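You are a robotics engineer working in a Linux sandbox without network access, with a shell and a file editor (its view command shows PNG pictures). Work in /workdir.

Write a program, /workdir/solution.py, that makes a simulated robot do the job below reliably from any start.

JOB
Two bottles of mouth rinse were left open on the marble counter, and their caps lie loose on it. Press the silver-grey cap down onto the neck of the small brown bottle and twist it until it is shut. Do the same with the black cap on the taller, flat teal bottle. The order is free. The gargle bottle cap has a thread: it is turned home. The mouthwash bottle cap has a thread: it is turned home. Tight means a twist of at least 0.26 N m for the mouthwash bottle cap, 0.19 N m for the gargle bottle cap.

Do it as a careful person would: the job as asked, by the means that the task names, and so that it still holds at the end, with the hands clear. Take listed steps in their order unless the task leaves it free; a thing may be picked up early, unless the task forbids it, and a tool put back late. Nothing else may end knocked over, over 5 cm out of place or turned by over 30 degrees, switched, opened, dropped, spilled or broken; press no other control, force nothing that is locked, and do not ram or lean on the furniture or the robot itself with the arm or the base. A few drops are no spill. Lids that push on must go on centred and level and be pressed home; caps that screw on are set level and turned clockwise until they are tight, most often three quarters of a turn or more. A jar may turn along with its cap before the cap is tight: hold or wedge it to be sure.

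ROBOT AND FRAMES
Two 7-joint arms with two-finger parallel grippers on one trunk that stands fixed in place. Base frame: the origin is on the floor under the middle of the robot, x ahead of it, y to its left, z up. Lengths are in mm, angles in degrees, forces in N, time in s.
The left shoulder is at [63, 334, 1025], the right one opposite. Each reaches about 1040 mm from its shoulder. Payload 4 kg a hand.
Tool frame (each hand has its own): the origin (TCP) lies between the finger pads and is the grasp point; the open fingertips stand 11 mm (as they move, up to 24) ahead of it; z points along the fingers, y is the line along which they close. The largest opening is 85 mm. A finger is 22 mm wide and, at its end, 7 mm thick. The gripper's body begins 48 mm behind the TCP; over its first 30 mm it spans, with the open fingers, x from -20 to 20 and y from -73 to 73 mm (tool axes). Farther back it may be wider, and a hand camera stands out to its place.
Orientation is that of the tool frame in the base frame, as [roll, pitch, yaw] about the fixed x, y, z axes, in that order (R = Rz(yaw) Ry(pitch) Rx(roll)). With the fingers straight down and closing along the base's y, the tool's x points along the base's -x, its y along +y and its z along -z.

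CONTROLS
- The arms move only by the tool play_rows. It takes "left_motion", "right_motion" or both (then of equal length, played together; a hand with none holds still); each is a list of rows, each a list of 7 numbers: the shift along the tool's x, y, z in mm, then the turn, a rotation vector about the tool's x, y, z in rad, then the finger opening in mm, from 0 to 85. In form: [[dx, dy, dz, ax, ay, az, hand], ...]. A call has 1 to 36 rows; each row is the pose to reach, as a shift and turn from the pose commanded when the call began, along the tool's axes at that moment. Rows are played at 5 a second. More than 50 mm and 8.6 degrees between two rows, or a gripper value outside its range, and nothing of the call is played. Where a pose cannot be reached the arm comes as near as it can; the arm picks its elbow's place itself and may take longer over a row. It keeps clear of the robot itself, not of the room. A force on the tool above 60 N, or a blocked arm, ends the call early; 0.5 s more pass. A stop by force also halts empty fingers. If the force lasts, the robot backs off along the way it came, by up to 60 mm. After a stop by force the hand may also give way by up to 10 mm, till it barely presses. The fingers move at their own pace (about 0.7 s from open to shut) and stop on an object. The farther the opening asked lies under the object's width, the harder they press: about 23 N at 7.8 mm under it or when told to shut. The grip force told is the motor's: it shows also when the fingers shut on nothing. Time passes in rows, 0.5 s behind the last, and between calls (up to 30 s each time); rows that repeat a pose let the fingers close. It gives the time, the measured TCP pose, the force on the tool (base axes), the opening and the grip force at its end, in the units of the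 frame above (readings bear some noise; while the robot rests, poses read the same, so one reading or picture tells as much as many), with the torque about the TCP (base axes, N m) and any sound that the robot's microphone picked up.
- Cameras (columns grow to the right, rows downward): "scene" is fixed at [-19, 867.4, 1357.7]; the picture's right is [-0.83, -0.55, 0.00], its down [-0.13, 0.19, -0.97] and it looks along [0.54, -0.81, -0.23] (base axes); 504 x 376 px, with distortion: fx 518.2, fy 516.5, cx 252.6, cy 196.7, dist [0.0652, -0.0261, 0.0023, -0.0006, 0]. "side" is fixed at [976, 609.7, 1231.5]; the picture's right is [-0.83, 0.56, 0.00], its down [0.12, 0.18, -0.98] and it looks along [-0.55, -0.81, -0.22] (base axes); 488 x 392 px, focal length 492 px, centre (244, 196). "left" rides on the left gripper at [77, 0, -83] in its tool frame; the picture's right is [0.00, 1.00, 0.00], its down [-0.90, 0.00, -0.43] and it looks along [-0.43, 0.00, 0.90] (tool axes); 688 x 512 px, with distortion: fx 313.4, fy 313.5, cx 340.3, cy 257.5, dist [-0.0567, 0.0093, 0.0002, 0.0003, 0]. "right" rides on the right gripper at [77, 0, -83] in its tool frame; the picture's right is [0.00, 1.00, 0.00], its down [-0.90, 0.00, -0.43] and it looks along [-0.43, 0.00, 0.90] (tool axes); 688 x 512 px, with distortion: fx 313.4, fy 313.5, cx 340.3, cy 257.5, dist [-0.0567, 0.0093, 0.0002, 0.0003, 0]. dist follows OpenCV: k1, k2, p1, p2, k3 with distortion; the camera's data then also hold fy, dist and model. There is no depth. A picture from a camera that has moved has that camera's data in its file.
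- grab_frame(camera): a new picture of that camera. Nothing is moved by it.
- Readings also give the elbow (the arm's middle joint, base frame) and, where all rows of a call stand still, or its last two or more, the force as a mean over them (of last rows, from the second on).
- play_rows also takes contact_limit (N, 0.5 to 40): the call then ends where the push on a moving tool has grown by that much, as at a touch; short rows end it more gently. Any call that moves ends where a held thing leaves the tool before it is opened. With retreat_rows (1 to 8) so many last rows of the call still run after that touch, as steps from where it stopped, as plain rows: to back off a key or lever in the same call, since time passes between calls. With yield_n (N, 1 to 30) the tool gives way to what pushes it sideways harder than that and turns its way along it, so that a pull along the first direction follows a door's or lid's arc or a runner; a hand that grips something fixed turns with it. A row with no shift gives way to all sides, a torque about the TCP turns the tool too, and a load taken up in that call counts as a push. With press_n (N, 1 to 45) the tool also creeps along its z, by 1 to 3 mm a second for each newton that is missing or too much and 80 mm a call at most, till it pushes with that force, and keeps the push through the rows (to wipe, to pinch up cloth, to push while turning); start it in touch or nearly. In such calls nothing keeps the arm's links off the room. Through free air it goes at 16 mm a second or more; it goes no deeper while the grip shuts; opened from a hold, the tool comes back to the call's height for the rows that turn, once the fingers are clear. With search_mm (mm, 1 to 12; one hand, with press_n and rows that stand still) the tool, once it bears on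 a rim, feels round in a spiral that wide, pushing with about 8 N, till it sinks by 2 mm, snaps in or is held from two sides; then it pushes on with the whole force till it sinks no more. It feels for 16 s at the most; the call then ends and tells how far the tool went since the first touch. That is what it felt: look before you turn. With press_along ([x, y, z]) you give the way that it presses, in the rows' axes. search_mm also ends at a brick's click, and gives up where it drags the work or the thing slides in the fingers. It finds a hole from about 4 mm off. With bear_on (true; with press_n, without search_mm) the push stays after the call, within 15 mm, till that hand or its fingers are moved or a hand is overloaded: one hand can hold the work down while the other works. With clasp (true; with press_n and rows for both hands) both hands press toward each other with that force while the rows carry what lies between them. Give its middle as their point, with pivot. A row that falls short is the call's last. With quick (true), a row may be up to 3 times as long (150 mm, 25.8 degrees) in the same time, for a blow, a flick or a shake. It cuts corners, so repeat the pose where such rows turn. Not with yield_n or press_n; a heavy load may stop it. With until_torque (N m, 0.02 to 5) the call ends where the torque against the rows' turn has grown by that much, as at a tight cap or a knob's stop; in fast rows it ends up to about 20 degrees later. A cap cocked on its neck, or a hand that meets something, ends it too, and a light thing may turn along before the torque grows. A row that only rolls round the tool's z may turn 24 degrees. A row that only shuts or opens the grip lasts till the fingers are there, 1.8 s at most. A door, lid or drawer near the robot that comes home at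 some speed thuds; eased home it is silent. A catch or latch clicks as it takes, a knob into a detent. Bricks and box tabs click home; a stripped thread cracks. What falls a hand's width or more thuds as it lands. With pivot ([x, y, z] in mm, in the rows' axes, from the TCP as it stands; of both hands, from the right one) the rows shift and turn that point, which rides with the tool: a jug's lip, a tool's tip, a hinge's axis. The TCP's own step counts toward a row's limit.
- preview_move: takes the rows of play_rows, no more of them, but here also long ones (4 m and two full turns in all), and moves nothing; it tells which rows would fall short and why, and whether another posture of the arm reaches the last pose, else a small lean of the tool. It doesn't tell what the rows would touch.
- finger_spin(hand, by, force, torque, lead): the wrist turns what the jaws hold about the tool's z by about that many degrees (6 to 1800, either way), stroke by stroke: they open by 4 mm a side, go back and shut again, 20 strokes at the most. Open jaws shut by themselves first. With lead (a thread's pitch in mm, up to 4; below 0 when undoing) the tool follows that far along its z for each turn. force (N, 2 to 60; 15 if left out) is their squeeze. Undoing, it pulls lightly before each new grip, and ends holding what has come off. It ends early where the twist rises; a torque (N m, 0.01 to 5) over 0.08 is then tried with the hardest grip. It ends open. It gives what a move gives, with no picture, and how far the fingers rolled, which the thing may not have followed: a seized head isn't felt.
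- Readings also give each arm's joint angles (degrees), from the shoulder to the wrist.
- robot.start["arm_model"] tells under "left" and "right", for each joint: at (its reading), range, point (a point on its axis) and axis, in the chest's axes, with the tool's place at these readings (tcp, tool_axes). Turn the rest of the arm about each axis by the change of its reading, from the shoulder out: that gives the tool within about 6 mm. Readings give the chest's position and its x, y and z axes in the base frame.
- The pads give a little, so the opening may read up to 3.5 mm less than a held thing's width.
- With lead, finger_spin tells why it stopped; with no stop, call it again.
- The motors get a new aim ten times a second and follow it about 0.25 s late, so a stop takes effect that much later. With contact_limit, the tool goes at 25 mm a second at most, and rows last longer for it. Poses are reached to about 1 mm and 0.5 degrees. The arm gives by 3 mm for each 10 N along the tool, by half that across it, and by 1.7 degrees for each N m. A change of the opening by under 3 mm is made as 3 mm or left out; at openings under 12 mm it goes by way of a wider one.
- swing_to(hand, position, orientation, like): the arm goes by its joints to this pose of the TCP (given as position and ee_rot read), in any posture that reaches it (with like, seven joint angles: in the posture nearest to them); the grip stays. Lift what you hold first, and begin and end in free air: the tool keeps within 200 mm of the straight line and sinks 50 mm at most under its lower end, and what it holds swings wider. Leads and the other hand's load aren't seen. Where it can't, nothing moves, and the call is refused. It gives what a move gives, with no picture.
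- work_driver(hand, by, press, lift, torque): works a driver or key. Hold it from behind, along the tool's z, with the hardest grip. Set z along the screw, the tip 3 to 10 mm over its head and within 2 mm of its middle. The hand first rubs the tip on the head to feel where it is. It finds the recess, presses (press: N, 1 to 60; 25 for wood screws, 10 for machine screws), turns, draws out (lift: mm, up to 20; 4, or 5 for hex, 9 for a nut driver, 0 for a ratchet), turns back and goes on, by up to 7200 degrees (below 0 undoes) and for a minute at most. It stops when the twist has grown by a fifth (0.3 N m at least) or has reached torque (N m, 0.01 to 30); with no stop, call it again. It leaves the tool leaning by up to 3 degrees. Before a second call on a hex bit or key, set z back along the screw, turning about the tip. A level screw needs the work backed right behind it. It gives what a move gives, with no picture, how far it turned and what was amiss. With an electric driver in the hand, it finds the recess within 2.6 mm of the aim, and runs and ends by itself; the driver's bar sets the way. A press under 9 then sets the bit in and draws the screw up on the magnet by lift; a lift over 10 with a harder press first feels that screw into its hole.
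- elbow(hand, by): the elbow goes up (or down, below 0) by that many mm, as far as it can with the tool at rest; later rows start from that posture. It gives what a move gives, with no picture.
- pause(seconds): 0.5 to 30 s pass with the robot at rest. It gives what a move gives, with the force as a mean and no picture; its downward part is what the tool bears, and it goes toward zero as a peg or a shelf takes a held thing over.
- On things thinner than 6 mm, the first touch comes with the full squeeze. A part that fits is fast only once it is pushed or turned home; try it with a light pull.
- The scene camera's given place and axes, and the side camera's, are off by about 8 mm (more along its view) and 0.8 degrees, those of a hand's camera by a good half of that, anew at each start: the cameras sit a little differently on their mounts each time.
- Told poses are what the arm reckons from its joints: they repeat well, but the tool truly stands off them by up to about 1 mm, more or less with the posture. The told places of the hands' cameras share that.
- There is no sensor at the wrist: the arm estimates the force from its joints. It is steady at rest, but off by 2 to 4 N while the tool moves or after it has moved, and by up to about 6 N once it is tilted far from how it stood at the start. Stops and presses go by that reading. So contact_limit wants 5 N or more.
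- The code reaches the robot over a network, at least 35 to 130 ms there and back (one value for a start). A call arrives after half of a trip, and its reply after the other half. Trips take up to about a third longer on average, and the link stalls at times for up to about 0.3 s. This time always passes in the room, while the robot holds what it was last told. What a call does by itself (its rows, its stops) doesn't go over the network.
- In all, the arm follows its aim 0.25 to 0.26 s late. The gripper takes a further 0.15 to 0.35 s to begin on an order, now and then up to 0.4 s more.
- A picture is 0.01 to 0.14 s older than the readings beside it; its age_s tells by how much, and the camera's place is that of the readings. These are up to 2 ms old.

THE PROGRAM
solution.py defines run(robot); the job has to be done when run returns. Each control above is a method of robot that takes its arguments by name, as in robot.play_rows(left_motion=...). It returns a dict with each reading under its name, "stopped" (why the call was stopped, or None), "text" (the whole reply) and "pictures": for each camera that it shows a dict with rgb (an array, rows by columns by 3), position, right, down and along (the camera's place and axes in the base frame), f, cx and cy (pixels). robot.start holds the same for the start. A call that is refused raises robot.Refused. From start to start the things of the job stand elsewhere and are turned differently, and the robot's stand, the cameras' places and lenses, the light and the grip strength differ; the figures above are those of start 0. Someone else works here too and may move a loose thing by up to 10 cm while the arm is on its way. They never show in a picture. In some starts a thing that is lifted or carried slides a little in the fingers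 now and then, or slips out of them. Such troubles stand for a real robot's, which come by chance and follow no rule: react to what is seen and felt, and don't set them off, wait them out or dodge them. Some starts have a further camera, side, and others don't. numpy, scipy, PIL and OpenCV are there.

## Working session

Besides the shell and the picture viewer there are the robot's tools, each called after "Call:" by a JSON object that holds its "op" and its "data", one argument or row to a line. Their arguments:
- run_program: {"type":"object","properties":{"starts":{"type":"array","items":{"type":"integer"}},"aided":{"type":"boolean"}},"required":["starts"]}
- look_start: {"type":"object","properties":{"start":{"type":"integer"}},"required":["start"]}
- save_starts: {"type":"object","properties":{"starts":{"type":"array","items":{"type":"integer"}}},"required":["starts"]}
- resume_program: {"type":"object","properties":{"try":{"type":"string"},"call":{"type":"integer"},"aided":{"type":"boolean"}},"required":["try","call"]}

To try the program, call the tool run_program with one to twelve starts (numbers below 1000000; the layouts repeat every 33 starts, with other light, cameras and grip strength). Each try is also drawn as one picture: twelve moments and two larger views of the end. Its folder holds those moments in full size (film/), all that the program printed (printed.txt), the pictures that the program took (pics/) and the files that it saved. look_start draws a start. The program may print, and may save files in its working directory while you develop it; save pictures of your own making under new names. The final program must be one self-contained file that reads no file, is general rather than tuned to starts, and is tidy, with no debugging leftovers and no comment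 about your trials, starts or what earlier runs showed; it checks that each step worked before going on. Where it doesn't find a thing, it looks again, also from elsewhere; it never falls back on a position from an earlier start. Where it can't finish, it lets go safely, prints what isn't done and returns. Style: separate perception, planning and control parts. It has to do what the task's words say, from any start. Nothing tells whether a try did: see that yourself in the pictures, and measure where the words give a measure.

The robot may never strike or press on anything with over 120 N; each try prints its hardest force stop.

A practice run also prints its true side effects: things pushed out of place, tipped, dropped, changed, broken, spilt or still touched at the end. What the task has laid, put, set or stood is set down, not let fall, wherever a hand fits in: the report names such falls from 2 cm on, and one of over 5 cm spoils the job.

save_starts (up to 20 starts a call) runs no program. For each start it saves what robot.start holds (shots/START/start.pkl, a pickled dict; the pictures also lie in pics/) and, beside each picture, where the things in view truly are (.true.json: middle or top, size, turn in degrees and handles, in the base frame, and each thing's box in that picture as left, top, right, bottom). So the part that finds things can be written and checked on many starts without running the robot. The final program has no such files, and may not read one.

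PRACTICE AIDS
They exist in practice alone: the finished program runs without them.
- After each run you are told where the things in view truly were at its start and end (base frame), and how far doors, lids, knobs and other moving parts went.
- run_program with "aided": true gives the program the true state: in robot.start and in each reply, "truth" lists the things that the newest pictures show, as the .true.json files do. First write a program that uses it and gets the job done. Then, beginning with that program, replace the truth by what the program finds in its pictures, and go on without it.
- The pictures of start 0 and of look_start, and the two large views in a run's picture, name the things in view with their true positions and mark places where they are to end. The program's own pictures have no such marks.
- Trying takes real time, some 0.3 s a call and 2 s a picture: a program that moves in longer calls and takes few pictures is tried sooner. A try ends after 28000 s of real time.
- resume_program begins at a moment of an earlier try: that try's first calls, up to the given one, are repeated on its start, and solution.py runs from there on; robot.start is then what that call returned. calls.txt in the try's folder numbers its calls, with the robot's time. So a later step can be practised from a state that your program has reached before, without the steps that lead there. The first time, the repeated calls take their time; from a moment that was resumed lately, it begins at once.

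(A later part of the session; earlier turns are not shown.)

```bash
cd /workdir && sed -n '1,135p' runs/013_start8/log.txt | grep -v "survey" | cut -c1-250 | sed 's/ j \[[^]]*\]//'
```

```text
1 8s swing l  p [ 499.4  320.1 1180.1] F [ 0.9 -2.1 -1.8] Mz 0.2 -0.05 w 85.1 
2 16s swing r  p [ 500.  -320.3 1179.9] F [ 1.6 -1.9  2.8] Mz 0.18 0.23 w 85.1 
    world 848.8 570.0 g[745.5  66. ]0 gC[660.5 169.5]0 m[ 744.5 -113. ]73 mC[ 651.  -170.2]0
23 60s hold_at_station/take/swing r  p [ 619.9 -270.  1169.5] F [ 3.5 -4.   1.5] Mz 0.75 0.04 w 85.1 
24 61s hold_at_station/take/set_fingers r  p [ 620.1 -270.1 1169.4] F [ 3.5 -4.1  1.5] Mz 0.78 0.06 w 85.1 
25 64s hold_at_station/take r  p [ 665.2   20.2 1140.1] F [ 3.  -3.6  2.3] Mz 0.64 0.22 w 85.1 
27 hold_at_station/take PIC right g[745,66,904]y105t0 m[744,-113,945]y-106t0 gC[660,170,860]y180t0 mC[650,-170,860]y180t0
28 66s hold_at_station/take r  p [ 667.6   20.3 1086.6] F [ 2.7 -4.4  1.7] Mz 0.89 0.12 w 85.1 
30 hold_at_station/take PIC right g[745,66,904]y105t0 m[744,-113,945]y-106t0 gC[660,170,860]y180t0 mC[650,-170,860]y180t0
31 69s hold_at_station/take r  p [ 666.2   19.5 1034.9] F [ 2.7 -3.3  0.7] Mz 0.85 0.1 w 85.1 
33 hold_at_station/take PIC right g[745,66,904]y105t0 m[744,-113,945]y-106t0 gC[660,170,860]y180t0 mC[650,-170,860]y180t0
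34 72s hold_at_station/take r  p [666.3  19.  982.6] F [ 2.8 -3.8  1. ] Mz 0.82 0.09 w 85.1 
36 hold_at_station/take PIC right g[745,66,904]y105t0 m[744,-113,945]y-106t0 gC[660,170,860]y180t0 mC[650,-170,860]y180t0
37 74s hold_at_station/take r  p [666.5  19.5 931.2] F [ 2.5 -3.5  1.9] Mz 0.82 0.09 w 85.1 
39 hold_at_station/take/aim PIC right g[745,66,904]y105t0 m[744,-113,945]y-106t0 gC[660,170,860]y180t0 mC[650,-170,860]y180t0
    track gargle bottle moved [1.5 0.  0. ] 0.0 err [ 2.   0.  -1.2] e 0.48 c 0.66
40 78s hold_at_station/take r {'contact_limit': 14.0} p [703.1  40.9 918. ] F [ 2.7 -4.2  2.3] Mz 0.93 0.11 w 85.1 
42 hold_at_station/take/aim PIC right g[745,66,904]y105t0 m[744,-113,945]y-106t0 gC[660,170,860]y180t0 mC[650,-170,860]y180t0
    track gargle bottle moved [1.5 2.  0. ] 0.0 err [ 3.5  2.  -1.2] e 0.54 c 0.68
43 82s hold_at_station/take r {'contact_limit': 14.0} p [742.2  64.3 906.4] F [ 2.  -3.4  0.5] Mz 0.75 0.09 w 85.1 
45 hold_at_station/take/aim PIC right g[745,66,904]y105t0 m[744,-113,945]y-106t0 gC[660,170,860]y180t0 mC[650,-170,860]y180t0
    track gargle bottle moved [-3.5 -2.2  1. ] 0.0 err [ 0.  -0.2 -0.2] e 0.57 c 0.61
46 85s hold_at_station/take/close_on r  p [738.3  61.9 907. ] F [ 2. -3.  0.] Mz 0.74 0.09 w 85.1 
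47 87s hold_at_station/take/close_on/grip/set_fingers r  p [738.3  61.8 907.3] F [ 1.9 -3.1  2.5] Mz 0.75 0.09 w 51.8 
48 88s hold_at_station/bring/carry r  p [737.9  61.4 921.4] F [ 3.1 -3.9 -1. ] Mz 0.88 0.1 w 51.8 
49 91s hold_at_station/bring/carry r  p [638.2  76.3 920.6] F [ 2.2 -3.8 -1.2] Mz 0.78 0.14 w 51.8 
50 93s hold_at_station/bring/set_down r {'contact_limit': 10.0} p [638.6  76.4 907.4] F [ 3.1 -1.8  0.5] Mz 0.74 0.12 w 51.8 
51 94s hold_at_station/bring/set_down/set_fingers r  p [638.6  76.5 906.7] F [ 3.2 -2.7  1.5] Mz 0.62 0.1 w 63.7 
52 95s hold_at_station/bring/set_down r  p [637.8  76.3 907.8] F [ 2.8 -2.   1.7] Mz 0.57 0.12 w 63.7 
54 hold_at_station/aim PIC right g[645,81,904]y105t0 m[744,-113,945]y-106t0 gC[660,170,860]y180t0 mC[650,-170,860]y180t0
    track gargle bottle moved [0.8 0.5 0. ] 0.0 err [ 0.8 -0.2 -0.2] e 0.58 c 0.58
55 98s hold_at_station/close_on/grip/set_fingers r  p [638.2  75.7 907.3] F [ 2.6 -2.3  1.1] Mz 0.62 0.14 w 51.8 
57 hold_at_station/aim PIC right g[646,80,904]y105t0 m[744,-113,945]y-106t0 gC[660,170,860]y180t0 mC[650,-170,860]y180t0
    track gargle bottle moved [ 0.  -0.5  0. ] 0.0 err [-0.2  0.3 -0.2] e 0.58 c 0.56
58 100s fetch/take/swing l  p [ 500.   320.1 1180.1] F [ 1.  -0.6 -0.3] Mz 0.12 0.64 w 85.1 
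59 102s fetch/take/set_fingers l  p [ 500.   320.1 1180.1] F [ 1.  -0.5 -0.2] Mz 0.11 0.64 w 62.4 
60 105s fetch/take l  p [ 660.1  169.7 1069. ] F [-2.  -0.4 -1.4] Mz -0.03 0.75 w 62.4 
61 107s fetch/take l  p [ 660.6  169.8 1020.1] F [ 0.8 -0.5 -0.1] Mz 0.23 0.72 w 62.4 
62 108s fetch/take l  p [660.9 169.5 971.1] F [-0.8 -1.  -1. ] Mz 0.08 0.72 w 62.4 
63 110s fetch/take l  p [660.  168.7 920.7] F [ 0.4 -1.4  0.4] Mz 0.11 0.72 w 62.4 
65 fetch/take/aim PIC left g[646,80,904]y105t0 m[744,-113,945]y-106t0 gC[660,170,860]y180t0 mC[650,-170,860]y180t0
    track gargle bottle cap moved [-1.   0.2  0. ] 0.0 err [-0.5 -0.2 -0.2] e 0.49 c 0.50
66 112s fetch/take l {'contact_limit': 14.0} p [660.3 170.3 898.1] F [ 1.  -1.   0.2] Mz 0.12 0.74 w 62.4 
68 fetch/take/aim PIC left g[646,80,904]y105t0 m[744,-113,945]y-106t0 gC[660,170,860]y180t0 mC[650,-170,860]y180t0
    track gargle bottle cap moved [0.5 0.2 0. ] 0.0 err [ 0.   0.  -0.2] e 0.45 c 0.50
69 115s fetch/take l {'contact_limit': 14.0} p [659.1 170.1 875.2] F [-0.1 -2.1 -0.5] Mz 0.05 0.73 w 62.4 
71 fetch/take/aim PIC left g[646,80,904]y105t0 m[744,-113,945]y-106t0 gC[660,170,860]y180t0 mC[650,-170,860]y180t0
    track gargle bottle cap moved [0.2 0.  0. ] 0.0 err [ 0.2  0.  -0.2] e 0.44 c 0.52
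72 118s fetch/take/close_on/grip/set_fingers l  p [659.2 169.8 875.4] F [-0.2 -2.1 -0.5] Mz 0.06 0.74 w 33.6 
73 119s fetch/carry l  p [660.3 169.9 889.8] F [-0.9 -1.  -1.2] Mz 0.04 0.72 w 33.6 
74 122s fetch/carry l  p [ 658.7  149.9 1006.8] F [ 0.   0.  -1.9] Mz 0.01 0.74 w 33.6 
75 124s fetch/carry l  p [ 646.    80.  1006.9] F [-0.4  0.3 -1.1] Mz 0.06 0.75 w 33.6 
77 start_thread/centre PIC right g[646,80,904]y105t0 m[744,-113,945]y-106t0 gC[646,80,992]y165t0 mC[650,-170,860]y180t0
79 start_thread/centre PIC left g[646,80,904]y105t0 m[744,-113,945]y-106t0 gC[646,80,992]y165t0 mC[650,-170,860]y180t0
    held_cap (array([646.5,  80.1, 981.7]), array([  0.6,   0.4, -25.3]))
80 129s start_thread/roll l  p [ 646.3   79.6 1007.1] F [-0.3 -0.7 -1.2] Mz -0.01 0.75 w 33.6 
81 132s start_thread/press l {'press_n': 8.0} p [645.9  79.7 986.4] F [ 0.8 -1.6  7.9] Mz 0.08 0.81 w 33.6 
82 136s start_thread/roll l {'press_n': 8.0} p [645.2  80.5 985.2] F [-2.3  0.2  7.1] Mz 0.02 0.8 w 33.6 
83 139s start_thread/has_caught/is_held_down l {'contact_limit': 12.0} p [646.1  81.1 989.7] F [-1.8 -0.5 -9.5] Mz 0.04 0.51 w 33.6 
84 141s start_thread/has_caught/press l {'press_n': 4.0} p [645.4  80.5 985.5] F [-1.4 -0.6  4.1] Mz -0.02 0.56 w 33.6 
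85 142s tighten/set_fingers l  p [645.5  80.9 985.7] F [-0.3 -0.7  0.7] Mz -0.06 0.63 w 62.4 
86 146s tighten l  p [646.3  80.2 980.7] F [-0.5 -0.8 -1.7] Mz -0.09 0.65 w 62.4 
87 175s tighten l  p [645.9  80.3 980.9] F [ 0.1 -0.6 -2. ] Mz 0.01 0.6 w 49.3 ['fingers rolled: 156.0', 'strokes: 4', 'stopped: the twist at the wrist rose to the torque asked for']
88 177s tighten/borne_twist/grip/set_fingers l  p [645.9  80.3 981. ] F [ 0.6  0.2 -2. ] Mz 0.0 0.61 w 33.6 
89 178s tighten/borne_twist/roll l {'until_torque': 0.31} p [646.1  80.3 981. ] F [ 0.9 -0.5 -1.4] Mz 0.1 0.51 w 33.6 ['stopped in row 4 (left hand): the torque grew by the amount asked; the commanded pose is now the m
90 179s tighten/borne_twist/set_fingers l  p [646.1  80.3 981. ] F [ 0.8 -0.7 -1.6] Mz -0.03 0.64 w 62.4 
91 191s tighten l  p [645.8  80.1 981.2] F [-0.6  0.1 -1.3] Mz 0.09 0.75 w 49.6 ['fingers rolled: 2.0', 'strokes: 2', 'stopped: the twist at the wrist rose to the torque asked for']
92 193s tighten/borne_twist/grip/set_fingers l  p [645.8  80.3 981.5] F [-0.6  0.4 -0.8] Mz 0.07 0.72 w 33.6 
93 194s tighten/borne_twist/roll l {'until_torque': 0.31} p [646.   80.  981.5] F [ 0.1  0.  -0.8] Mz 0.21 0.55 w 33.6 ['stopped in row 3 (left hand): the torque grew by the amount asked; the commanded pose is now the 
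94 196s tighten/borne_twist/set_fingers l  p [646.   80.  981.5] F [-0.1  0.2 -0.9] Mz 0.08 0.69 w 62.4 
95 209s tighten l  p [646.   80.1 981.8] F [-2.6 -1.5 -0.6] Mz 0.05 0.81 w 49.9 ['fingers rolled: 8.0', 'strokes: 2', 'stopped: the twist at the wrist rose to the torque asked for']
96 210s tighten/borne_twist/grip/set_fingers l  p [646.   80.1 981.9] F [-2.1 -1.1 -0.2] Mz 0.04 0.82 w 33.3 
97 212s tighten/borne_twist/roll l {'until_torque': 0.31} p [646.   79.9 981.9] F [-0.5 -1.  -0.6] Mz 0.15 0.58 w 33.3 ['stopped in row 3 (left hand): the torque grew by the amount asked; the commanded pose is now the 
98 213s tighten/borne_twist/set_fingers l  p [646.   79.9 981.9] F [-0.3 -0.7 -0.8] Mz 0.04 0.69 w 62.1 
>>> the gargle bottle cap doesn't get tight; letting go and looking again
99 214s let_go/withdraw/set_fingers l  p [646.   79.9 981.8] F [-0.3 -0.7 -0.7] Mz 0.04 0.68 w 62.1 
100 217s let_go/withdraw l  p [ 535.9  127.6 1070.2] F [ 1.1 -1.  -2.2] Mz -0.07 0.72 w 62.1 
101 221s let_go/withdraw l  p [ 501.1  321.  1179.8] F [ 1.5 -1.9 -1.9] Mz 0.23 0.71 w 62.1 
102 223s let_go/withdraw/swing l  p [ 500.   320.2 1179.9] F [ 1.  -0.1 -0.1] Mz 0.1 0.72 w 62.1 
103 224s let_go/withdraw/set_fingers l  p [ 500.1  320.2 1179.8] F [ 1.1  0.  -0.1] Mz 0.12 0.72 w 85.1 
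104 225s let_go/withdraw/set_down r {'contact_limit': 10.0} p [638.1  75.6 907.2] F [ 2.8 -4.5  0.5] Mz 0.72 0.08 w 51.8 
105 226s let_go/withdraw/set_down/set_fingers r  p [638.2  75.6 907.3] F [ 2.9 -4.6  0.6] Mz 0.73 0.11 w 63.7 
106 227s let_go/withdraw/set_down r  p [638.2  75.6 907.2] F [ 2.8 -4.3  0.7] Mz 0.71 0.11 w 63.7 
107 228s let_go/withdraw/set_fingers r  p [638.2  75.6 907.2] F [ 2.8 -4.5  0.6] Mz 0.73 0.11 w 85.1 
108 231s let_go/withdraw r  p [564.8  35.7 931.8] F [ 3.3 -4.6  0.7] Mz 1.15 0.08 w 85.1 
109 233s let_go/withdraw r  p [ 564.5   35.9 1139.5] F [ 4.1 -3.2  1.7] Mz 0.72 0.11 w 85.1 
110 236s let_go/withdraw r  p [ 620.2 -270.  1170.2] F [ 3.  -4.7  1.3] Mz 0.92 0.2 w 85.1 
111 241s let_go/withdraw/swing r  p [ 499.8 -320.4 1179.9] F [ 1.9 -3.3  1.8] Mz 0.32 0.13 w 85.1 
112 242s let_go/withdraw/set_fingers r  p [ 500.1 -320.5 1179.7] F [ 1.9 -3.2  1.8] Mz 0.29 0.13 w 85.1 
113 243s let_go/withdraw/swing l  p [ 500.1  320.2 1179.8] F [ 0.7 -0.8 -1.1] Mz 0.11 0.3 w 85.1 
114 244s let_go/withdraw/set_fingers l  p [ 500.1  320.2 1179.8] F [ 0.7 -0.8 -1.1] Mz 0.11 0.32 w 85.1 
115 244s let_go/withdraw/swing r  p [ 500.1 -320.5 1179.8] F [ 1.9 -3.3  1.8] Mz 0.3 0.1 w 85.1 
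116 245s let_go/withdraw/set_fingers r  p [ 500.1 -320.5 1179.8] F [ 2.  -3.2  1.9] Mz 0.3 0.13 w 85.1 
117 246s let_go/withdraw/swing l  p [ 500.1  320.2 1179.8] F [ 0.7 -0.8 -1.2] Mz 0.14 0.3 w 85.1 
118 247s let_go/withdraw/set_fingers l  p [ 500.1  320.2 1179.8] F [ 0.7 -0.8 -1.1] Mz 0.12 0.3 w 85.1 
119 248s let_go/withdraw/swing r  p [ 500.1 -320.5 1179.8] F [ 1.9 -3.3  1.8] Mz 0.3 0.12 w 85.1 
120 248s let_go/withdraw/set_fingers r  p [ 500.1 -320.5 1179.8] F [ 2.  -3.2  1.7] Mz 0.3 0.13 w 85.1 
121 249s let_go/withdraw/swing l  p [ 500.1  320.2 1179.8] F [ 0.7 -0.9 -1.1] Mz 0.12 0.29 w 85.1 
122 250s let_go/withdraw/set_fingers l  p [ 500.1  320.2 1179.8] F [ 0.7 -0.8 -1. ] Mz 0.11 0.29 w 85.1 
123 251s let_go/withdraw/swing r  p [ 500.1 -320.5 1179.8] F [ 2.  -3.3  1.8] Mz 0.3 0.12 w 85.1 
124 252s let_go/withdraw/set_fingers r  p [ 500.1 -320.5 1179.8] F [ 2.  -3.4  1.8] Mz 0.3 0.12 w 85.1 
    world 849.8 570.0 g+[646.7  80.5]-2 m[ 744.8 -112.8]73 mC[ 651. -170.]0
145 290s hold_at_station/take/swing r  p [ 619.5 -270.2 1169.9] F [ 3.7 -3.6  0.8] Mz 0.78 0.16 w 85.1 
146 290s hold_at_station/take/set_fingers r  p [ 619.7 -270.3 1169.9] F [ 3.8 -3.7  0.8] Mz 0.81 0.16 w 85.1 
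147 293s hold_at_station/take r  p [ 572.5   28.  1139.9] F [ 2.7 -5.2  1.1] Mz 0.87 0.14 w 85.1 
149 hold_at_station/take PIC right g[646,80,904]y103t0 m[744,-113,945]y-106t0 gC[646,80,968]y-56t0 mC[650,-170,860]y180t0
150 296s hold_at_station/take r  p [ 570.8   27.4 1087.2] F [ 2.8 -4.5  2.3] Mz 0.87 0.13 w 85.1 
```

```bash
cd /workdir && grep -n "^ *8[3-7]\b" runs/013_start8/calls.txt | cut -c1-400; head -3 runs/013_start8/calls.txt | cut -c1-300; sed -n '136,600p' runs/013_start8/log.txt | grep -v "survey\|swing\|set_fingers\|take PIC\|fetch/take l\|/take [lr]  p" | cut -c1-210 | sed 's/ j \[[^]]*\]//' | awk 'NR>8' | cut -c1-190
```

```text
83:83 138.9 s play_rows
84:84 140.7 s play_rows
85:85 142.4 s play_rows
86:86 146.3 s play_rows
87:87 174.7 s finger_spin
1 8.2 s swing_to
2 16.5 s swing_to
3 18.7 s play_rows
169 316s hold_at_station/bring/carry r  p [639.2  75.6 921.6] F [ 2.8 -5.1  0.4] Mz 0.93 0.12 w 53.1 
170 317s hold_at_station/bring/carry r  p [639.2  95.4 921. ] F [ 3.2 -4.8 -0.7] Mz 1.03 0.13 w 53.1 
171 319s hold_at_station/bring/set_down r {'contact_limit': 10.0} p [638.6  94.6 907.2] F [ 3.2 -4.3 -1.1] Mz 1.11 0.12 w 53.1 
173 322s hold_at_station/bring/set_down r  p [639.5  95.  907.5] F [ 2.6 -4.8  0.3] Mz 0.97 0.13 w 63.7 
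175 hold_at_station/aim PIC right g[644,100,904]y107t0 m[744,-113,945]y-106t0 gC[644,100,968]y-51t0 mC[650,-170,860]y180t0
    track gargle bottle moved [-1.2 -1.2  0.2] 0.0 err [-0.  -0.8  0.3] e 0.62 c 0.42
176 324s hold_at_station/close_on r  p [638.6  94.7 907.3] F [ 2.2 -3.9 -0.3] Mz 0.92 0.12 w 63.7 
179 hold_at_station/aim PIC right g[644,100,904]y107t0 m[744,-113,945]y-106t0 gC[644,100,968]y-51t0 mC[650,-170,860]y180t0
    track gargle bottle moved [ 0.5  0.5 -0.2] 0.0 err [ 0.5 -0.3  0.1] e 0.61 c 0.39
186 take_from_neck/take/aim PIC left g[644,100,904]y107t0 m[744,-113,945]y-106t0 gC[644,100,968]y-51t0 mC[650,-170,860]y180t0
    track gargle bottle cap moved [-0.2 -0.2  0. ] 0.0 err [ 0.2 -0.5  0.1] e 0.70 c 0.30
187 338s take_from_neck/take l {'contact_limit': 14.0} p [643.9 100.1 999.5] F [-0.8 -1.2  0.2] Mz 0.03 0.85 w 62.1 
189 take_from_neck/take/aim PIC left g[644,100,904]y107t0 m[744,-113,945]y-106t0 gC[644,100,968]y-51t0 mC[650,-170,860]y180t0
    track gargle bottle cap moved [-0.5  0.2  0. ] 0.0 err [-0.3 -0.3  0.1] e 0.68 c 0.28
190 340s take_from_neck/take l {'contact_limit': 14.0} p [644.   99.5 983.6] F [-0.9 -0.1  0. ] Mz 0.17 0.84 w 62.1 
192 take_from_neck/take/aim PIC left g[644,100,904]y107t0 m[744,-113,945]y-106t0 gC[644,100,968]y-51t0 mC[650,-170,860]y180t0
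    track gargle bottle cap moved [ 0.2 -0.5  0. ] 0.0 err [-0.  -0.8  0.1] e 0.64 c 0.19
194 347s take_from_neck/has_caught/is_held_down l {'contact_limit': 12.0} p [644.2 100.  992.6] F [-1.6 -1.  -4.1] Mz 0.04 0.91 w 33.9 ["stopped in row 14 (left hand): the force 
195 348s take_from_neck/has_caught l {'contact_limit': 12.0} p [ 644.8   99.6 1001.5] F [  0.8   0.1 -14.4] Mz -0.04 0.87 w 33.9 
197 start_thread/centre PIC right g[646,101,921]y107t2 m[744,-113,945]y-106t0 gC[645,100,986]y-51t2 mC[650,-170,860]y180t0
199 start_thread/centre PIC left g[646,101,921]y107t2 m[744,-113,945]y-106t0 gC[645,100,986]y-51t2 mC[650,-170,860]y180t0
    held_cap (array([645.3,  99.7, 976.1]), array([  0.6,   0.5, -25.5]))
200 352s start_thread/centre l {'contact_limit': 14.0} p [ 644.3  100.2 1004.6] F [  3.9   0.5 -16.5] Mz -0.05 0.8 w 33.9 
202 start_thread/centre PIC right g[646,102,924]y107t2 m[744,-113,945]y-106t0 gC[644,100,989]y-51t2 mC[650,-170,860]y180t0
204 start_thread/centre PIC left g[646,102,924]y107t2 m[744,-113,945]y-106t0 gC[644,100,989]y-51t2 mC[650,-170,860]y180t0
    held_cap (array([645. , 100.2, 979. ]), array([  0.6,   0.5, -25.5]))
205 356s start_thread/roll l  p [ 644.5   98.9 1006.7] F [  1.   -0.5 -12.2] Mz 0.06 0.78 w 33.3 
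206 360s start_thread/press l {'press_n': 8.0} p [644.3  98.7 994. ] F [-3.7 -0.7  8.1] Mz 0.05 0.88 w 33.3 
207 363s start_thread/roll l {'press_n': 8.0} p [644.1 100.1 988.9] F [ 1.4 -1.7  6.7] Mz 0.26 0.36 w 33.9 
208 366s start_thread/has_caught/is_held_down l {'contact_limit': 12.0} p [643.5 100.5 993.3] F [ 3.4 -2.4 -2.8] Mz 0.12 0.77 w 33.9 
209 368s start_thread/has_caught/press l {'press_n': 4.0} p [644.   99.7 988.3] F [ 2.2 -1.2  3.8] Mz 0.24 0.71 w 33.9 
211 374s tighten l  p [644.6  98.7 988.5] F [-0.4 -1.  -1.2] Mz -0.04 0.97 w 61.4 
212 386s tighten l  p [644.9 100.  989.8] F [-0.6 -2.3 -1.3] Mz 0.02 0.56 w 50.9 ['fingers rolled: 1.0', 'strokes: 2', 'stopped: the twist at the wrist rose to the torque asked f
214 389s tighten/borne_twist/roll l {'until_torque': 0.31} p [645.1 100.2 989.7] F [-0.9 -2.8 -1.9] Mz 0.11 0.68 w 33.3 ['stopped in row 3 (left hand): the torque grew by the amo
216 403s tighten l  p [645.1 100.  990.7] F [-0.4 -0.5 -0.4] Mz 0.0 1.07 w 50.6 ['fingers rolled: 1.0', 'strokes: 2', 'stopped: the twist at the wrist rose to the torque asked fo
218 405s tighten/borne_twist/roll l {'until_torque': 0.31} p [645.2 100.1 990.9] F [ 0.8 -2.1 -0.5] Mz 0.4 0.64 w 33.6 ['stopped in row 3 (left hand): the torque grew by the amou
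220 408s tighten l  p [ 645.3  100.3 1013.3] F [ 0.2 -3.1 -1.2] Mz -0.04 1.13 w 62.4 
222 411s withdraw l  p [ 645.    99.9 1069.3] F [ 0.  -1.9 -2. ] Mz 0.04 0.99 w 62.4 
223 414s withdraw l  p [ 499.7  320.5 1180.4] F [ 2.4 -0.7 -1.2] Mz 0.09 0.82 w 62.4 
227  PIC right g[645,101,914]y113t2 m[744,-113,945]y-106t0 gC[644,99,978]y-45t2 mC[650,-170,860]y180t0
>>> the gargle bottle cap bears 0.42 N m and is 8.8 mm over its seat
228 418s bring/carry r  p [638.6  94.1 921.5] F [ 2.7 -3.3 -1.1] Mz 0.76 0.09 w 51.8 
229 419s bring/carry r  p [638.   75.6 920.6] F [ 2.3 -3.1 -1.6] Mz 0.67 0.1 w 51.8 
230 421s bring/set_down r {'contact_limit': 10.0} p [639.3  76.  907.1] F [ 1.2 -2.9 -0.6] Mz 0.66 0.1 w 51.8 
232 424s bring/set_down r  p [637.7  75.2 907. ] F [ 1.5 -2.4  1.2] Mz 0.56 0.1 w 63.7 
234 427s withdraw r  p [569.6  26.1 931.5] F [ 3.6 -2.8  0.6] Mz 0.96 0.08 w 85.1 
235 429s withdraw r  p [ 569.6   27.6 1140.1] F [ 3.3 -1.9  0.9] Mz 0.63 0.06 w 85.1 
236 432s withdraw r  p [ 620.5 -270.3 1169.8] F [ 1.8 -4.1  1.9] Mz 0.74 0.13 w 85.1 
    world 850.1 570.0 g+[648.1  82.1]-2 m[ 744.8 -113. ]74 mC[ 651.2 -170. ]0
272 shift/take/aim PIC left g[647,82,904]y110t0 m[744,-113,945]y-106t0 gC[647,82,968]y-48t0 mC[650,-170,860]y180t0
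    track gargle bottle moved [-0.8 -0.2  0. ] 0.0 err [ 0.3 -0.2  0.1] e 0.46 c 0.37
273 489s shift/take l {'contact_limit': 14.0} p [618.3  94.1 951.7] F [-0.4 -0.2  1.6] Mz 0.16 0.3 w 85.1 
275 shift/take/aim PIC left g[647,82,904]y110t0 m[744,-113,945]y-106t0 gC[647,82,968]y-48t0 mC[650,-170,860]y180t0
    track gargle bottle moved [-0.5  0.   0. ] 0.0 err [-0.2 -0.2  0.1] e 0.46 c 0.36
276 493s shift/take l {'contact_limit': 14.0} p [642.5  84.8 912.2] F [-0.9  0.4  1.5] Mz 0.16 0.33 w 85.1 
278 shift/take/aim PIC left g[647,82,904]y110t0 m[744,-113,945]y-106t0 gC[647,82,968]y-48t0 mC[650,-170,860]y180t0
    track gargle bottle moved [ 0.5  0.  -0.2] 0.0 err [ 0.3 -0.2 -0.2] e 0.51 c 0.45
280 498s shift/bring/carry l  p [641.7  84.2 925.3] F [-0.3 -1.2 -1.7] Mz 0.2 0.31 w 51.8 
281 501s shift/bring/carry l  p [740.2  67.3 926.4] F [ 0.4 -0.1 -1.2] Mz 0.15 0.34 w 51.8 
282 503s shift/bring/set_down l {'contact_limit': 10.0} p [740.8  67.  912.2] F [0.  0.1 1.8] Mz 0.07 0.33 w 51.8 
284 505s shift/bring/set_down l  p [740.5  66.7 912.5] F [0.9 0.1 1.5] Mz 0.03 0.34 w 63.7 
286 509s shift/withdraw l  p [666.4  96.3 951.4] F [ 0.1 -0.7  1.1] Mz 0.06 0.33 w 85.1 
287 511s shift/withdraw l  p [ 666.2   96.7 1140.5] F [0.3 0.2 1.1] Mz 0.02 0.3 w 85.1 
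288 513s shift/withdraw l  p [ 620.   269.8 1169.3] F [ 0.7 -0.7 -0.2] Mz 0.17 0.3 w 85.1 
    world 849.8 570.0 g+[746.7  65. ]0 m[ 745.  -112.5]74 mC[ 651.5 -169.8]0
321 shift/take/aim PIC left g[746,65,904]y112t0 m[744,-113,945]y-106t0 gC[746,65,968]y-46t0 mC[650,-170,860]y180t0
    track mouthwash bottle moved [-1.  -0.2  0. ] -0.5 err [ 0.   0.2 -0.2] e 0.56 c 0.47
322 572s shift/take l {'contact_limit': 14.0} p [ 741.1  -63.2 1025.4] F [-2.9  1.5  3.9] Mz 0.31 0.2 w 85.1 
324 shift/take/aim PIC left g[746,65,904]y112t0 m[744,-113,945]y-106t0 gC[746,65,968]y-46t0 mC[650,-170,860]y180t0
    track mouthwash bottle moved [ 0.  -0.2  0. ] 0.0 err [ 0.   0.  -0.2] e 0.57 c 0.46
325 576s shift/take l {'contact_limit': 14.0} p [742.6 -99.8 998.7] F [-0.8  1.4  3.7] Mz 0.1 0.21 w 85.1 
327 shift/take/aim PIC left g[746,65,904]y112t0 m[744,-113,945]y-106t0 gC[746,65,968]y-46t0 mC[650,-170,860]y180t0
    track mouthwash bottle moved [ 0.2 -1.  -1. ] 0.0 err [ 0.2 -1.  -1.2] e 0.59 c 0.79
329 583s shift/bring/carry l  p [ 743.8 -100.2 1011.9] F [-2.1  1.6 -3.5] Mz 0.25 0.21 w 41.9 
330 589s shift/bring/carry l  p [ 716.9  -88.  1011. ] F [ 0.9 -1.7 -4.5] Mz 0.1 0.16 w 41.9 
331 591s shift/bring/set_down l {'contact_limit': 10.0} p [716.9 -88.3 999.1] F [-1.7 -0.3 -0.4] Mz 0.18 0.18 w 41.9 
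333 594s shift/bring/set_down l  p [717.3 -87.7 997. ] F [-0.4  0.5  0.2] Mz 0.11 0.17 w 51.5 
335 598s shift/withdraw l  p [ 646.4  -75.6 1052.5] F [ 1.  -0.7  0.8] Mz 0.1 0.18 w 85.1 
336 599s shift/withdraw l  p [ 645.9  -75.6 1139.6] F [ 0.8 -1.  -1.1] Mz 0.16 0.16 w 85.1 
337 603s shift/withdraw l  p [ 620.9  270.1 1169.3] F [ 0.3 -1.5  0.6] Mz 0.4 0.1 w 85.1 
    world 848.8 570.0 g+[746.3  64.9]0 m[734.8 -91.8]166 mC[ 651. -170.]0
373 hold_at_station/take/aim PIC left g[746,65,904]y112t0 m[734,-92,945]y-15t0 gC[746,65,968]y-46t0 mC[650,-170,860]y180t0
    track mouthwash bottle moved [ 0.5 -0.8  0. ] -2.5 err [ 1.2 -0.5 -1.2] e 0.60 c 0.79
374 664s hold_at_station/take l {'contact_limit': 14.0} p [686.3 -79.7 995.4] F [-0.3  0.7  1.5] Mz 0.06 0.32 w 85.1 
376 hold_at_station/take/aim PIC left g[746,65,904]y112t0 m[734,-92,945]y-15t0 gC[746,65,968]y-46t0 mC[650,-170,860]y180t0
    track mouthwash bottle moved [0.  0.2 0. ] 0.5 err [ 1.2 -0.2 -1.2] e 0.57 c 0.80
377 668s hold_at_station/take l {'contact_limit': 14.0} p [727.2 -89.7 983.5] F [-0.1 -0.4  2.7] Mz 0.1 0.31 w 85.1 
379 hold_at_station/take/aim PIC left g[746,65,904]y112t0 m[734,-92,945]y-15t0 gC[746,65,968]y-46t0 mC[650,-170,860]y180t0
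    track mouthwash bottle moved [-1.   0.   0.5] 0.5 err [ 0.2 -0.2 -0.7] e 0.60 c 0.68
380 672s hold_at_station/take/close_on l  p [725.7 -89.4 983.4] F [ 0.  -0.5  2.3] Mz 0.09 0.31 w 85.1 
382 676s hold_at_station/bring/carry l  p [725.8 -90.6 997.9] F [ 0.8  0.  -3.3] Mz 0.15 0.29 w 41.6 
383 679s hold_at_station/bring/carry l  p [607.3 -56.9 997.9] F [ 1.9 -0.7 -2.3] Mz 0.19 0.26 w 41.6 
384 681s hold_at_station/bring/set_down l {'contact_limit': 10.0} p [608.1 -56.4 983.5] F [-0.2 -0.1 -1.5] Mz 0.27 0.27 w 41.6 
386 683s hold_at_station/bring/set_down l  p [606.9 -56.6 983.5] F [0.4 1.5 3.4] Mz -0.07 0.29 w 51.2 
388 hold_at_station/aim PIC left g[746,65,904]y112t0 m[616,-59,945]y-19t0 mC[650,-170,860]y180t0 gC[746,65,968]y-46t0
    track mouthwash bottle moved [0.2 1.2 0.2] 1.0 err [-0.1  0.3 -0.4] e 0.60 c 0.70
389 687s hold_at_station/close_on l  p [606.7 -55.8 983.7] F [0.2 1.  2.6] Mz -0.07 0.28 w 51.2 
392 hold_at_station/aim PIC left g[746,65,904]y112t0 m[616,-59,945]y-19t0 mC[650,-170,860]y180t0 gC[746,65,968]y-46t0
    track mouthwash bottle moved [ 0.5 -0.8  0. ] 0.5 err [ 0.4 -0.4 -0.4] e 0.59 c 0.74
400 fetch/take/aim PIC right g[746,65,904]y112t0 m[616,-59,945]y-19t0 mC[650,-170,860]y180t0 gC[746,65,968]y-46t0
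    track mouthwash bottle cap moved [-0.8 -0.5  0. ] 0.0 err [ 0.2 -0.5 -0.4] e 0.60 c 0.66
401 703s fetch/take r {'contact_limit': 14.0} p [ 649.9 -170.2  898.2] F [ 1.6 -1.5 -0.2] Mz 0.09 -0.14 w 62.4 
403 fetch/take/aim PIC right g[746,65,904]y112t0 m[616,-59,945]y-19t0 mC[650,-170,860]y180t0 gC[746,65,968]y-46t0
    track mouthwash bottle cap moved [-0.2  0.   0. ] 0.0 err [ 0.  -0.5 -0.4] e 0.61 c 0.71
404 706s fetch/take r {'contact_limit': 14.0} p [ 650.6 -171.3  875.3] F [ 1.2 -2.1 -0.6] Mz -0.1 -0.14 w 62.4 
406 fetch/take/aim PIC right g[746,65,904]y112t0 m[616,-59,945]y-19t0 mC[650,-170,860]y180t0 gC[746,65,968]y-46t0
    track mouthwash bottle cap moved [ 0.  -0.2  0. ] 0.0 err [ 0.  -0.8 -0.4] e 0.61 c 0.76
408 710s fetch/carry r  p [ 649.8 -170.1  889.5] F [ 1.7 -1.  -1.2] Mz 0.01 -0.12 w 33.9 
409 714s fetch/carry r  p [ 628.9 -128.7 1089.1] F [ 2.  -2.1  0.3] Mz 0.0 -0.14 w 33.9 
410 717s fetch/carry r  p [ 616.5  -59.3 1088.8] F [ 1.2 -1.  -0.5] Mz 0.12 -0.14 w 33.9 
412 start_thread/centre PIC left g[746,65,904]y112t0 m[616,-59,945]y-19t0 mC[616,-59,1073]y-165t0 gC[746,65,968]y-46t0
414 start_thread/centre PIC right g[746,65,904]y112t0 m[616,-59,945]y-19t0 mC[616,-59,1073]y-165t0 gC[746,65,968]y-46t0
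    held_cap (array([ 616.2,  -58.9, 1063.4]), array([ -0.5,   0.2, -25.5]))
415 721s start_thread/roll r  p [ 616.5  -59.3 1089.7] F [ 1.8 -1.1 -0.2] Mz 0.12 -0.13 w 33.9 
416 724s start_thread/press r {'press_n': 8.0} p [ 616.5  -59.3 1068.8] F [ 0.9 -1.4  7.6] Mz -0.03 -0.15 w 33.9 
417 728s start_thread/roll r {'press_n': 8.0} p [ 616.3  -60.3 1067.7] F [ 1.6 -0.9  7.4] Mz 0.01 -0.13 w 33.9 
418 731s start_thread/has_caught/is_held_down r {'contact_limit': 12.0} p [ 617.2  -60.  1072.7] F [ 0.4 -1.5 -9.9] Mz -0.12 -0.03 w 33.6 
419 733s start_thread/has_caught/press r {'press_n': 4.0} p [ 616.5  -60.5 1068. ] F [ 1.6 -0.8  5.2] Mz 0.16 -0.08 w 33.6 
421 739s tighten r  p [ 616.4  -58.6 1062.5] F [ 1.5 -1.6 -1.1] Mz 0.05 -0.17 w 62.4 
422 778s tighten r  p [ 615.5  -59.6 1062.4] F [ 1.7 -1.2  1.1] Mz 0.21 -0.02 w 49.9 ['fingers rolled: 149.0', 'strokes: 5', 'stopped: the twist at the wrist rose to the torque a
424 781s tighten/borne_twist/roll r {'until_torque': 0.38} p [ 615.5  -59.6 1062.5] F [ 2.2 -0.8  0.7] Mz 0.16 -0.13 w 33.3 ['stopped in row 4 (right hand): the torque grew by th
426 797s tighten r  p [ 615.8  -59.7 1062.6] F [ 0.  -0.8  0.3] Mz 0.07 0.39 w 49.6 ['fingers rolled: 22.0', 'strokes: 2', 'stopped: the twist at the wrist rose to the torque ask
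428 800s tighten/borne_twist/roll r {'until_torque': 0.38} p [ 615.8  -59.8 1062.8] F [ 1.1 -1.4  1.1] Mz 0.05 -0.06 w 33.6 ['stopped in row 4 (right hand): the torque grew by th
430 803s tighten r  p [ 615.3  -59.3 1084.6] F [ 1.  -0.7 -0.5] Mz -0.05 0.11 w 62.4 
432 806s withdraw r  p [ 562.1  -86.  1141.1] F [ 2.3 -0.8 -0.7] Mz 0.16 0.16 w 62.4 
433 809s withdraw r  p [ 500.3 -320.5 1178.1] F [ 1.7 -2.1  0.6] Mz 0.09 0.07 w 62.4 
437  PIC left g[746,65,904]y112t0 m[615,-59,945]y-25t0 mC[615,-59,1050]y-29t0 gC[746,65,968]y-46t0
>>> the mouthwash bottle cap bears 0.46 N m and is 0.4 mm over its seat
438 814s bring/carry l  p [606.6 -55.9 998.1] F [ 0.3  0.5 -2.8] Mz -0.02 0.2 w 41.6 
439 817s bring/carry l  p [726.7 -89.5 997.7] F [ 0.8 -0.9 -1.6] Mz 0.15 0.15 w 41.6 
440 819s bring/set_down l {'contact_limit': 10.0} p [726.3 -89.5 983.9] F [1.  0.6 0.1] Mz 0.14 0.16 w 41.6 
442 821s bring/set_down l  p [727.3 -89.3 983.3] F [ 1.  -1.1  2.8] Mz 0.32 0.15 w 51.2 
444 825s withdraw l  p [ 645.9  -67.3 1008.8] F [2.2 0.2 2.4] Mz -0.02 0.16 w 85.1 
445 827s withdraw l  p [ 647.   -67.4 1140.2] F [0.2 0.2 1.4] Mz 0.04 0.16 w 85.1 
446 830s withdraw l  p [ 620.4  270.7 1169.7] F [ 1.  -2.   1.3] Mz 0.32 0.2 w 85.1 
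    world 849.6 570.0 g+[745.7  64.9]0 m+[736.4 -90.6]161
482 shift/take/aim PIC left g[746,65,904]y112t0 m[735,-91,945]y-19t0 mC[735,-91,1050]y-23t0 gC[746,65,968]y-46t0
    track mouthwash bottle moved [ 2.2 -1.   0. ] -1.0 err [ 3.7 -0.6 -0.4] e 0.61 c 0.77
483 890s shift/take l {'contact_limit': 14.0} p [ 689.7  -74.3 1008. ] F [-1.4  0.1  1.3] Mz 0.21 0.19 w 85.1 
485 shift/take/aim PIC left g[746,65,904]y112t0 m[735,-91,945]y-19t0 mC[735,-91,1050]y-23t0 gC[746,65,968]y-46t0
    track mouthwash bottle moved [-0.2  0.   0. ] 1.0 err [ 3.4 -0.6 -0.4] e 0.60 c 0.79
486 894s shift/take l {'contact_limit': 14.0} p [729.2 -88.7 992.2] F [-1.3  1.   1.2] Mz 0.06 0.17 w 85.1 
488 shift/take/aim PIC left g[746,65,904]y112t0 m[735,-91,945]y-19t0 mC[735,-91,1050]y-23t0 gC[746,65,968]y-46t0
    track mouthwash bottle moved [-2.   0.5  1.5] -0.5 err [ 1.4 -0.1  1.1] e 0.63 c 0.80
489 898s shift/take/close_on l  p [727.3 -87.7 993.3] F [ 1.5 -0.7  2.7] Mz 0.16 0.19 w 85.1 
491 901s shift/bring/carry l  p [ 727.1  -87.9 1007.1] F [-0.1  0.4 -2.9] Mz -0.09 0.17 w 41.6 
492 906s shift/bring/carry l  p [ 723.9 -124.6 1007.5] F [-2.2  2.  -2.1] Mz 0.41 0.32 w 41.6 
493 908s shift/bring/set_down l {'contact_limit': 10.0} p [ 724.9 -123.9  993.7] F [-1.7  0.6 -1. ] Mz 0.33 0.34 w 41.6 
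495 911s shift/bring/set_down l  p [ 723.7 -124.3  993.5] F [-2.4  0.1  3. ] Mz 0.42 0.35 w 51.2 
497 915s shift/withdraw l  p [ 723.9  -71.6 1066.6] F [-0.3  0.9  3.2] Mz 0.13 0.32 w 85.1 
498 917s shift/withdraw l  p [ 722.3  -71.3 1141.7] F [-2.6  0.6  3.2] Mz 0.38 0.34 w 85.1 
499 922s shift/withdraw l  p [ 622.2  269.7 1170.9] F [0.9 0.2 1.3] Mz 0.0 0.31 w 85.1 
    world 851.1 570.0 g+[746.4  65. ]0 m+[ 725.2 -133.7]89
```

```bash
cd /workdir && ls && wc -l src/*.py tools/*
```

```text
pics
runs
shots
solution.py
src
start0
tools
view
    223 src/10_models.py
    562 src/20_perception.py
    449 src/30_planning.py
    133 src/40_control.py
    309 src/50_job.py
     37 tools/ba.py
     37 tools/ba2.py
     38 tools/ba3.py
     13 tools/c1.py
     56 tools/dev.py
     23 tools/e2.py
     41 tools/e3.py
     12 tools/e4.py
     12 tools/e5.py
     14 tools/f1.py
     36 tools/geo.py
      6 tools/h1.py
     14 tools/k1.py
     11 tools/k10.py
     11 tools/k11.py
     13 tools/k12.py
     13 tools/k13.py
      6 tools/k14.py
      9 tools/k2.py
     22 tools/k3.py
     11 tools/k4.py
     20 tools/k5.py
      8 tools/k6.py
     32 tools/k7.py
     12 tools/k8.py
     20 tools/k9.py
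      0 tools/layouts.json
     41 tools/lib.py
      6 tools/maps.pkl
      8 tools/mk.sh
     64 tools/off.py
      2 tools/p.sh
      9 tools/sheet.py
     16 tools/slide.py
      4 tools/t.sh
     18 tools/t1.py
     17 tools/truth_eyes.py
     13 tools/tw.py
      6 tools/v1.py
      9 tools/v2.py
     14 tools/v3.py
      8 tools/v4.py
   2438 total
```

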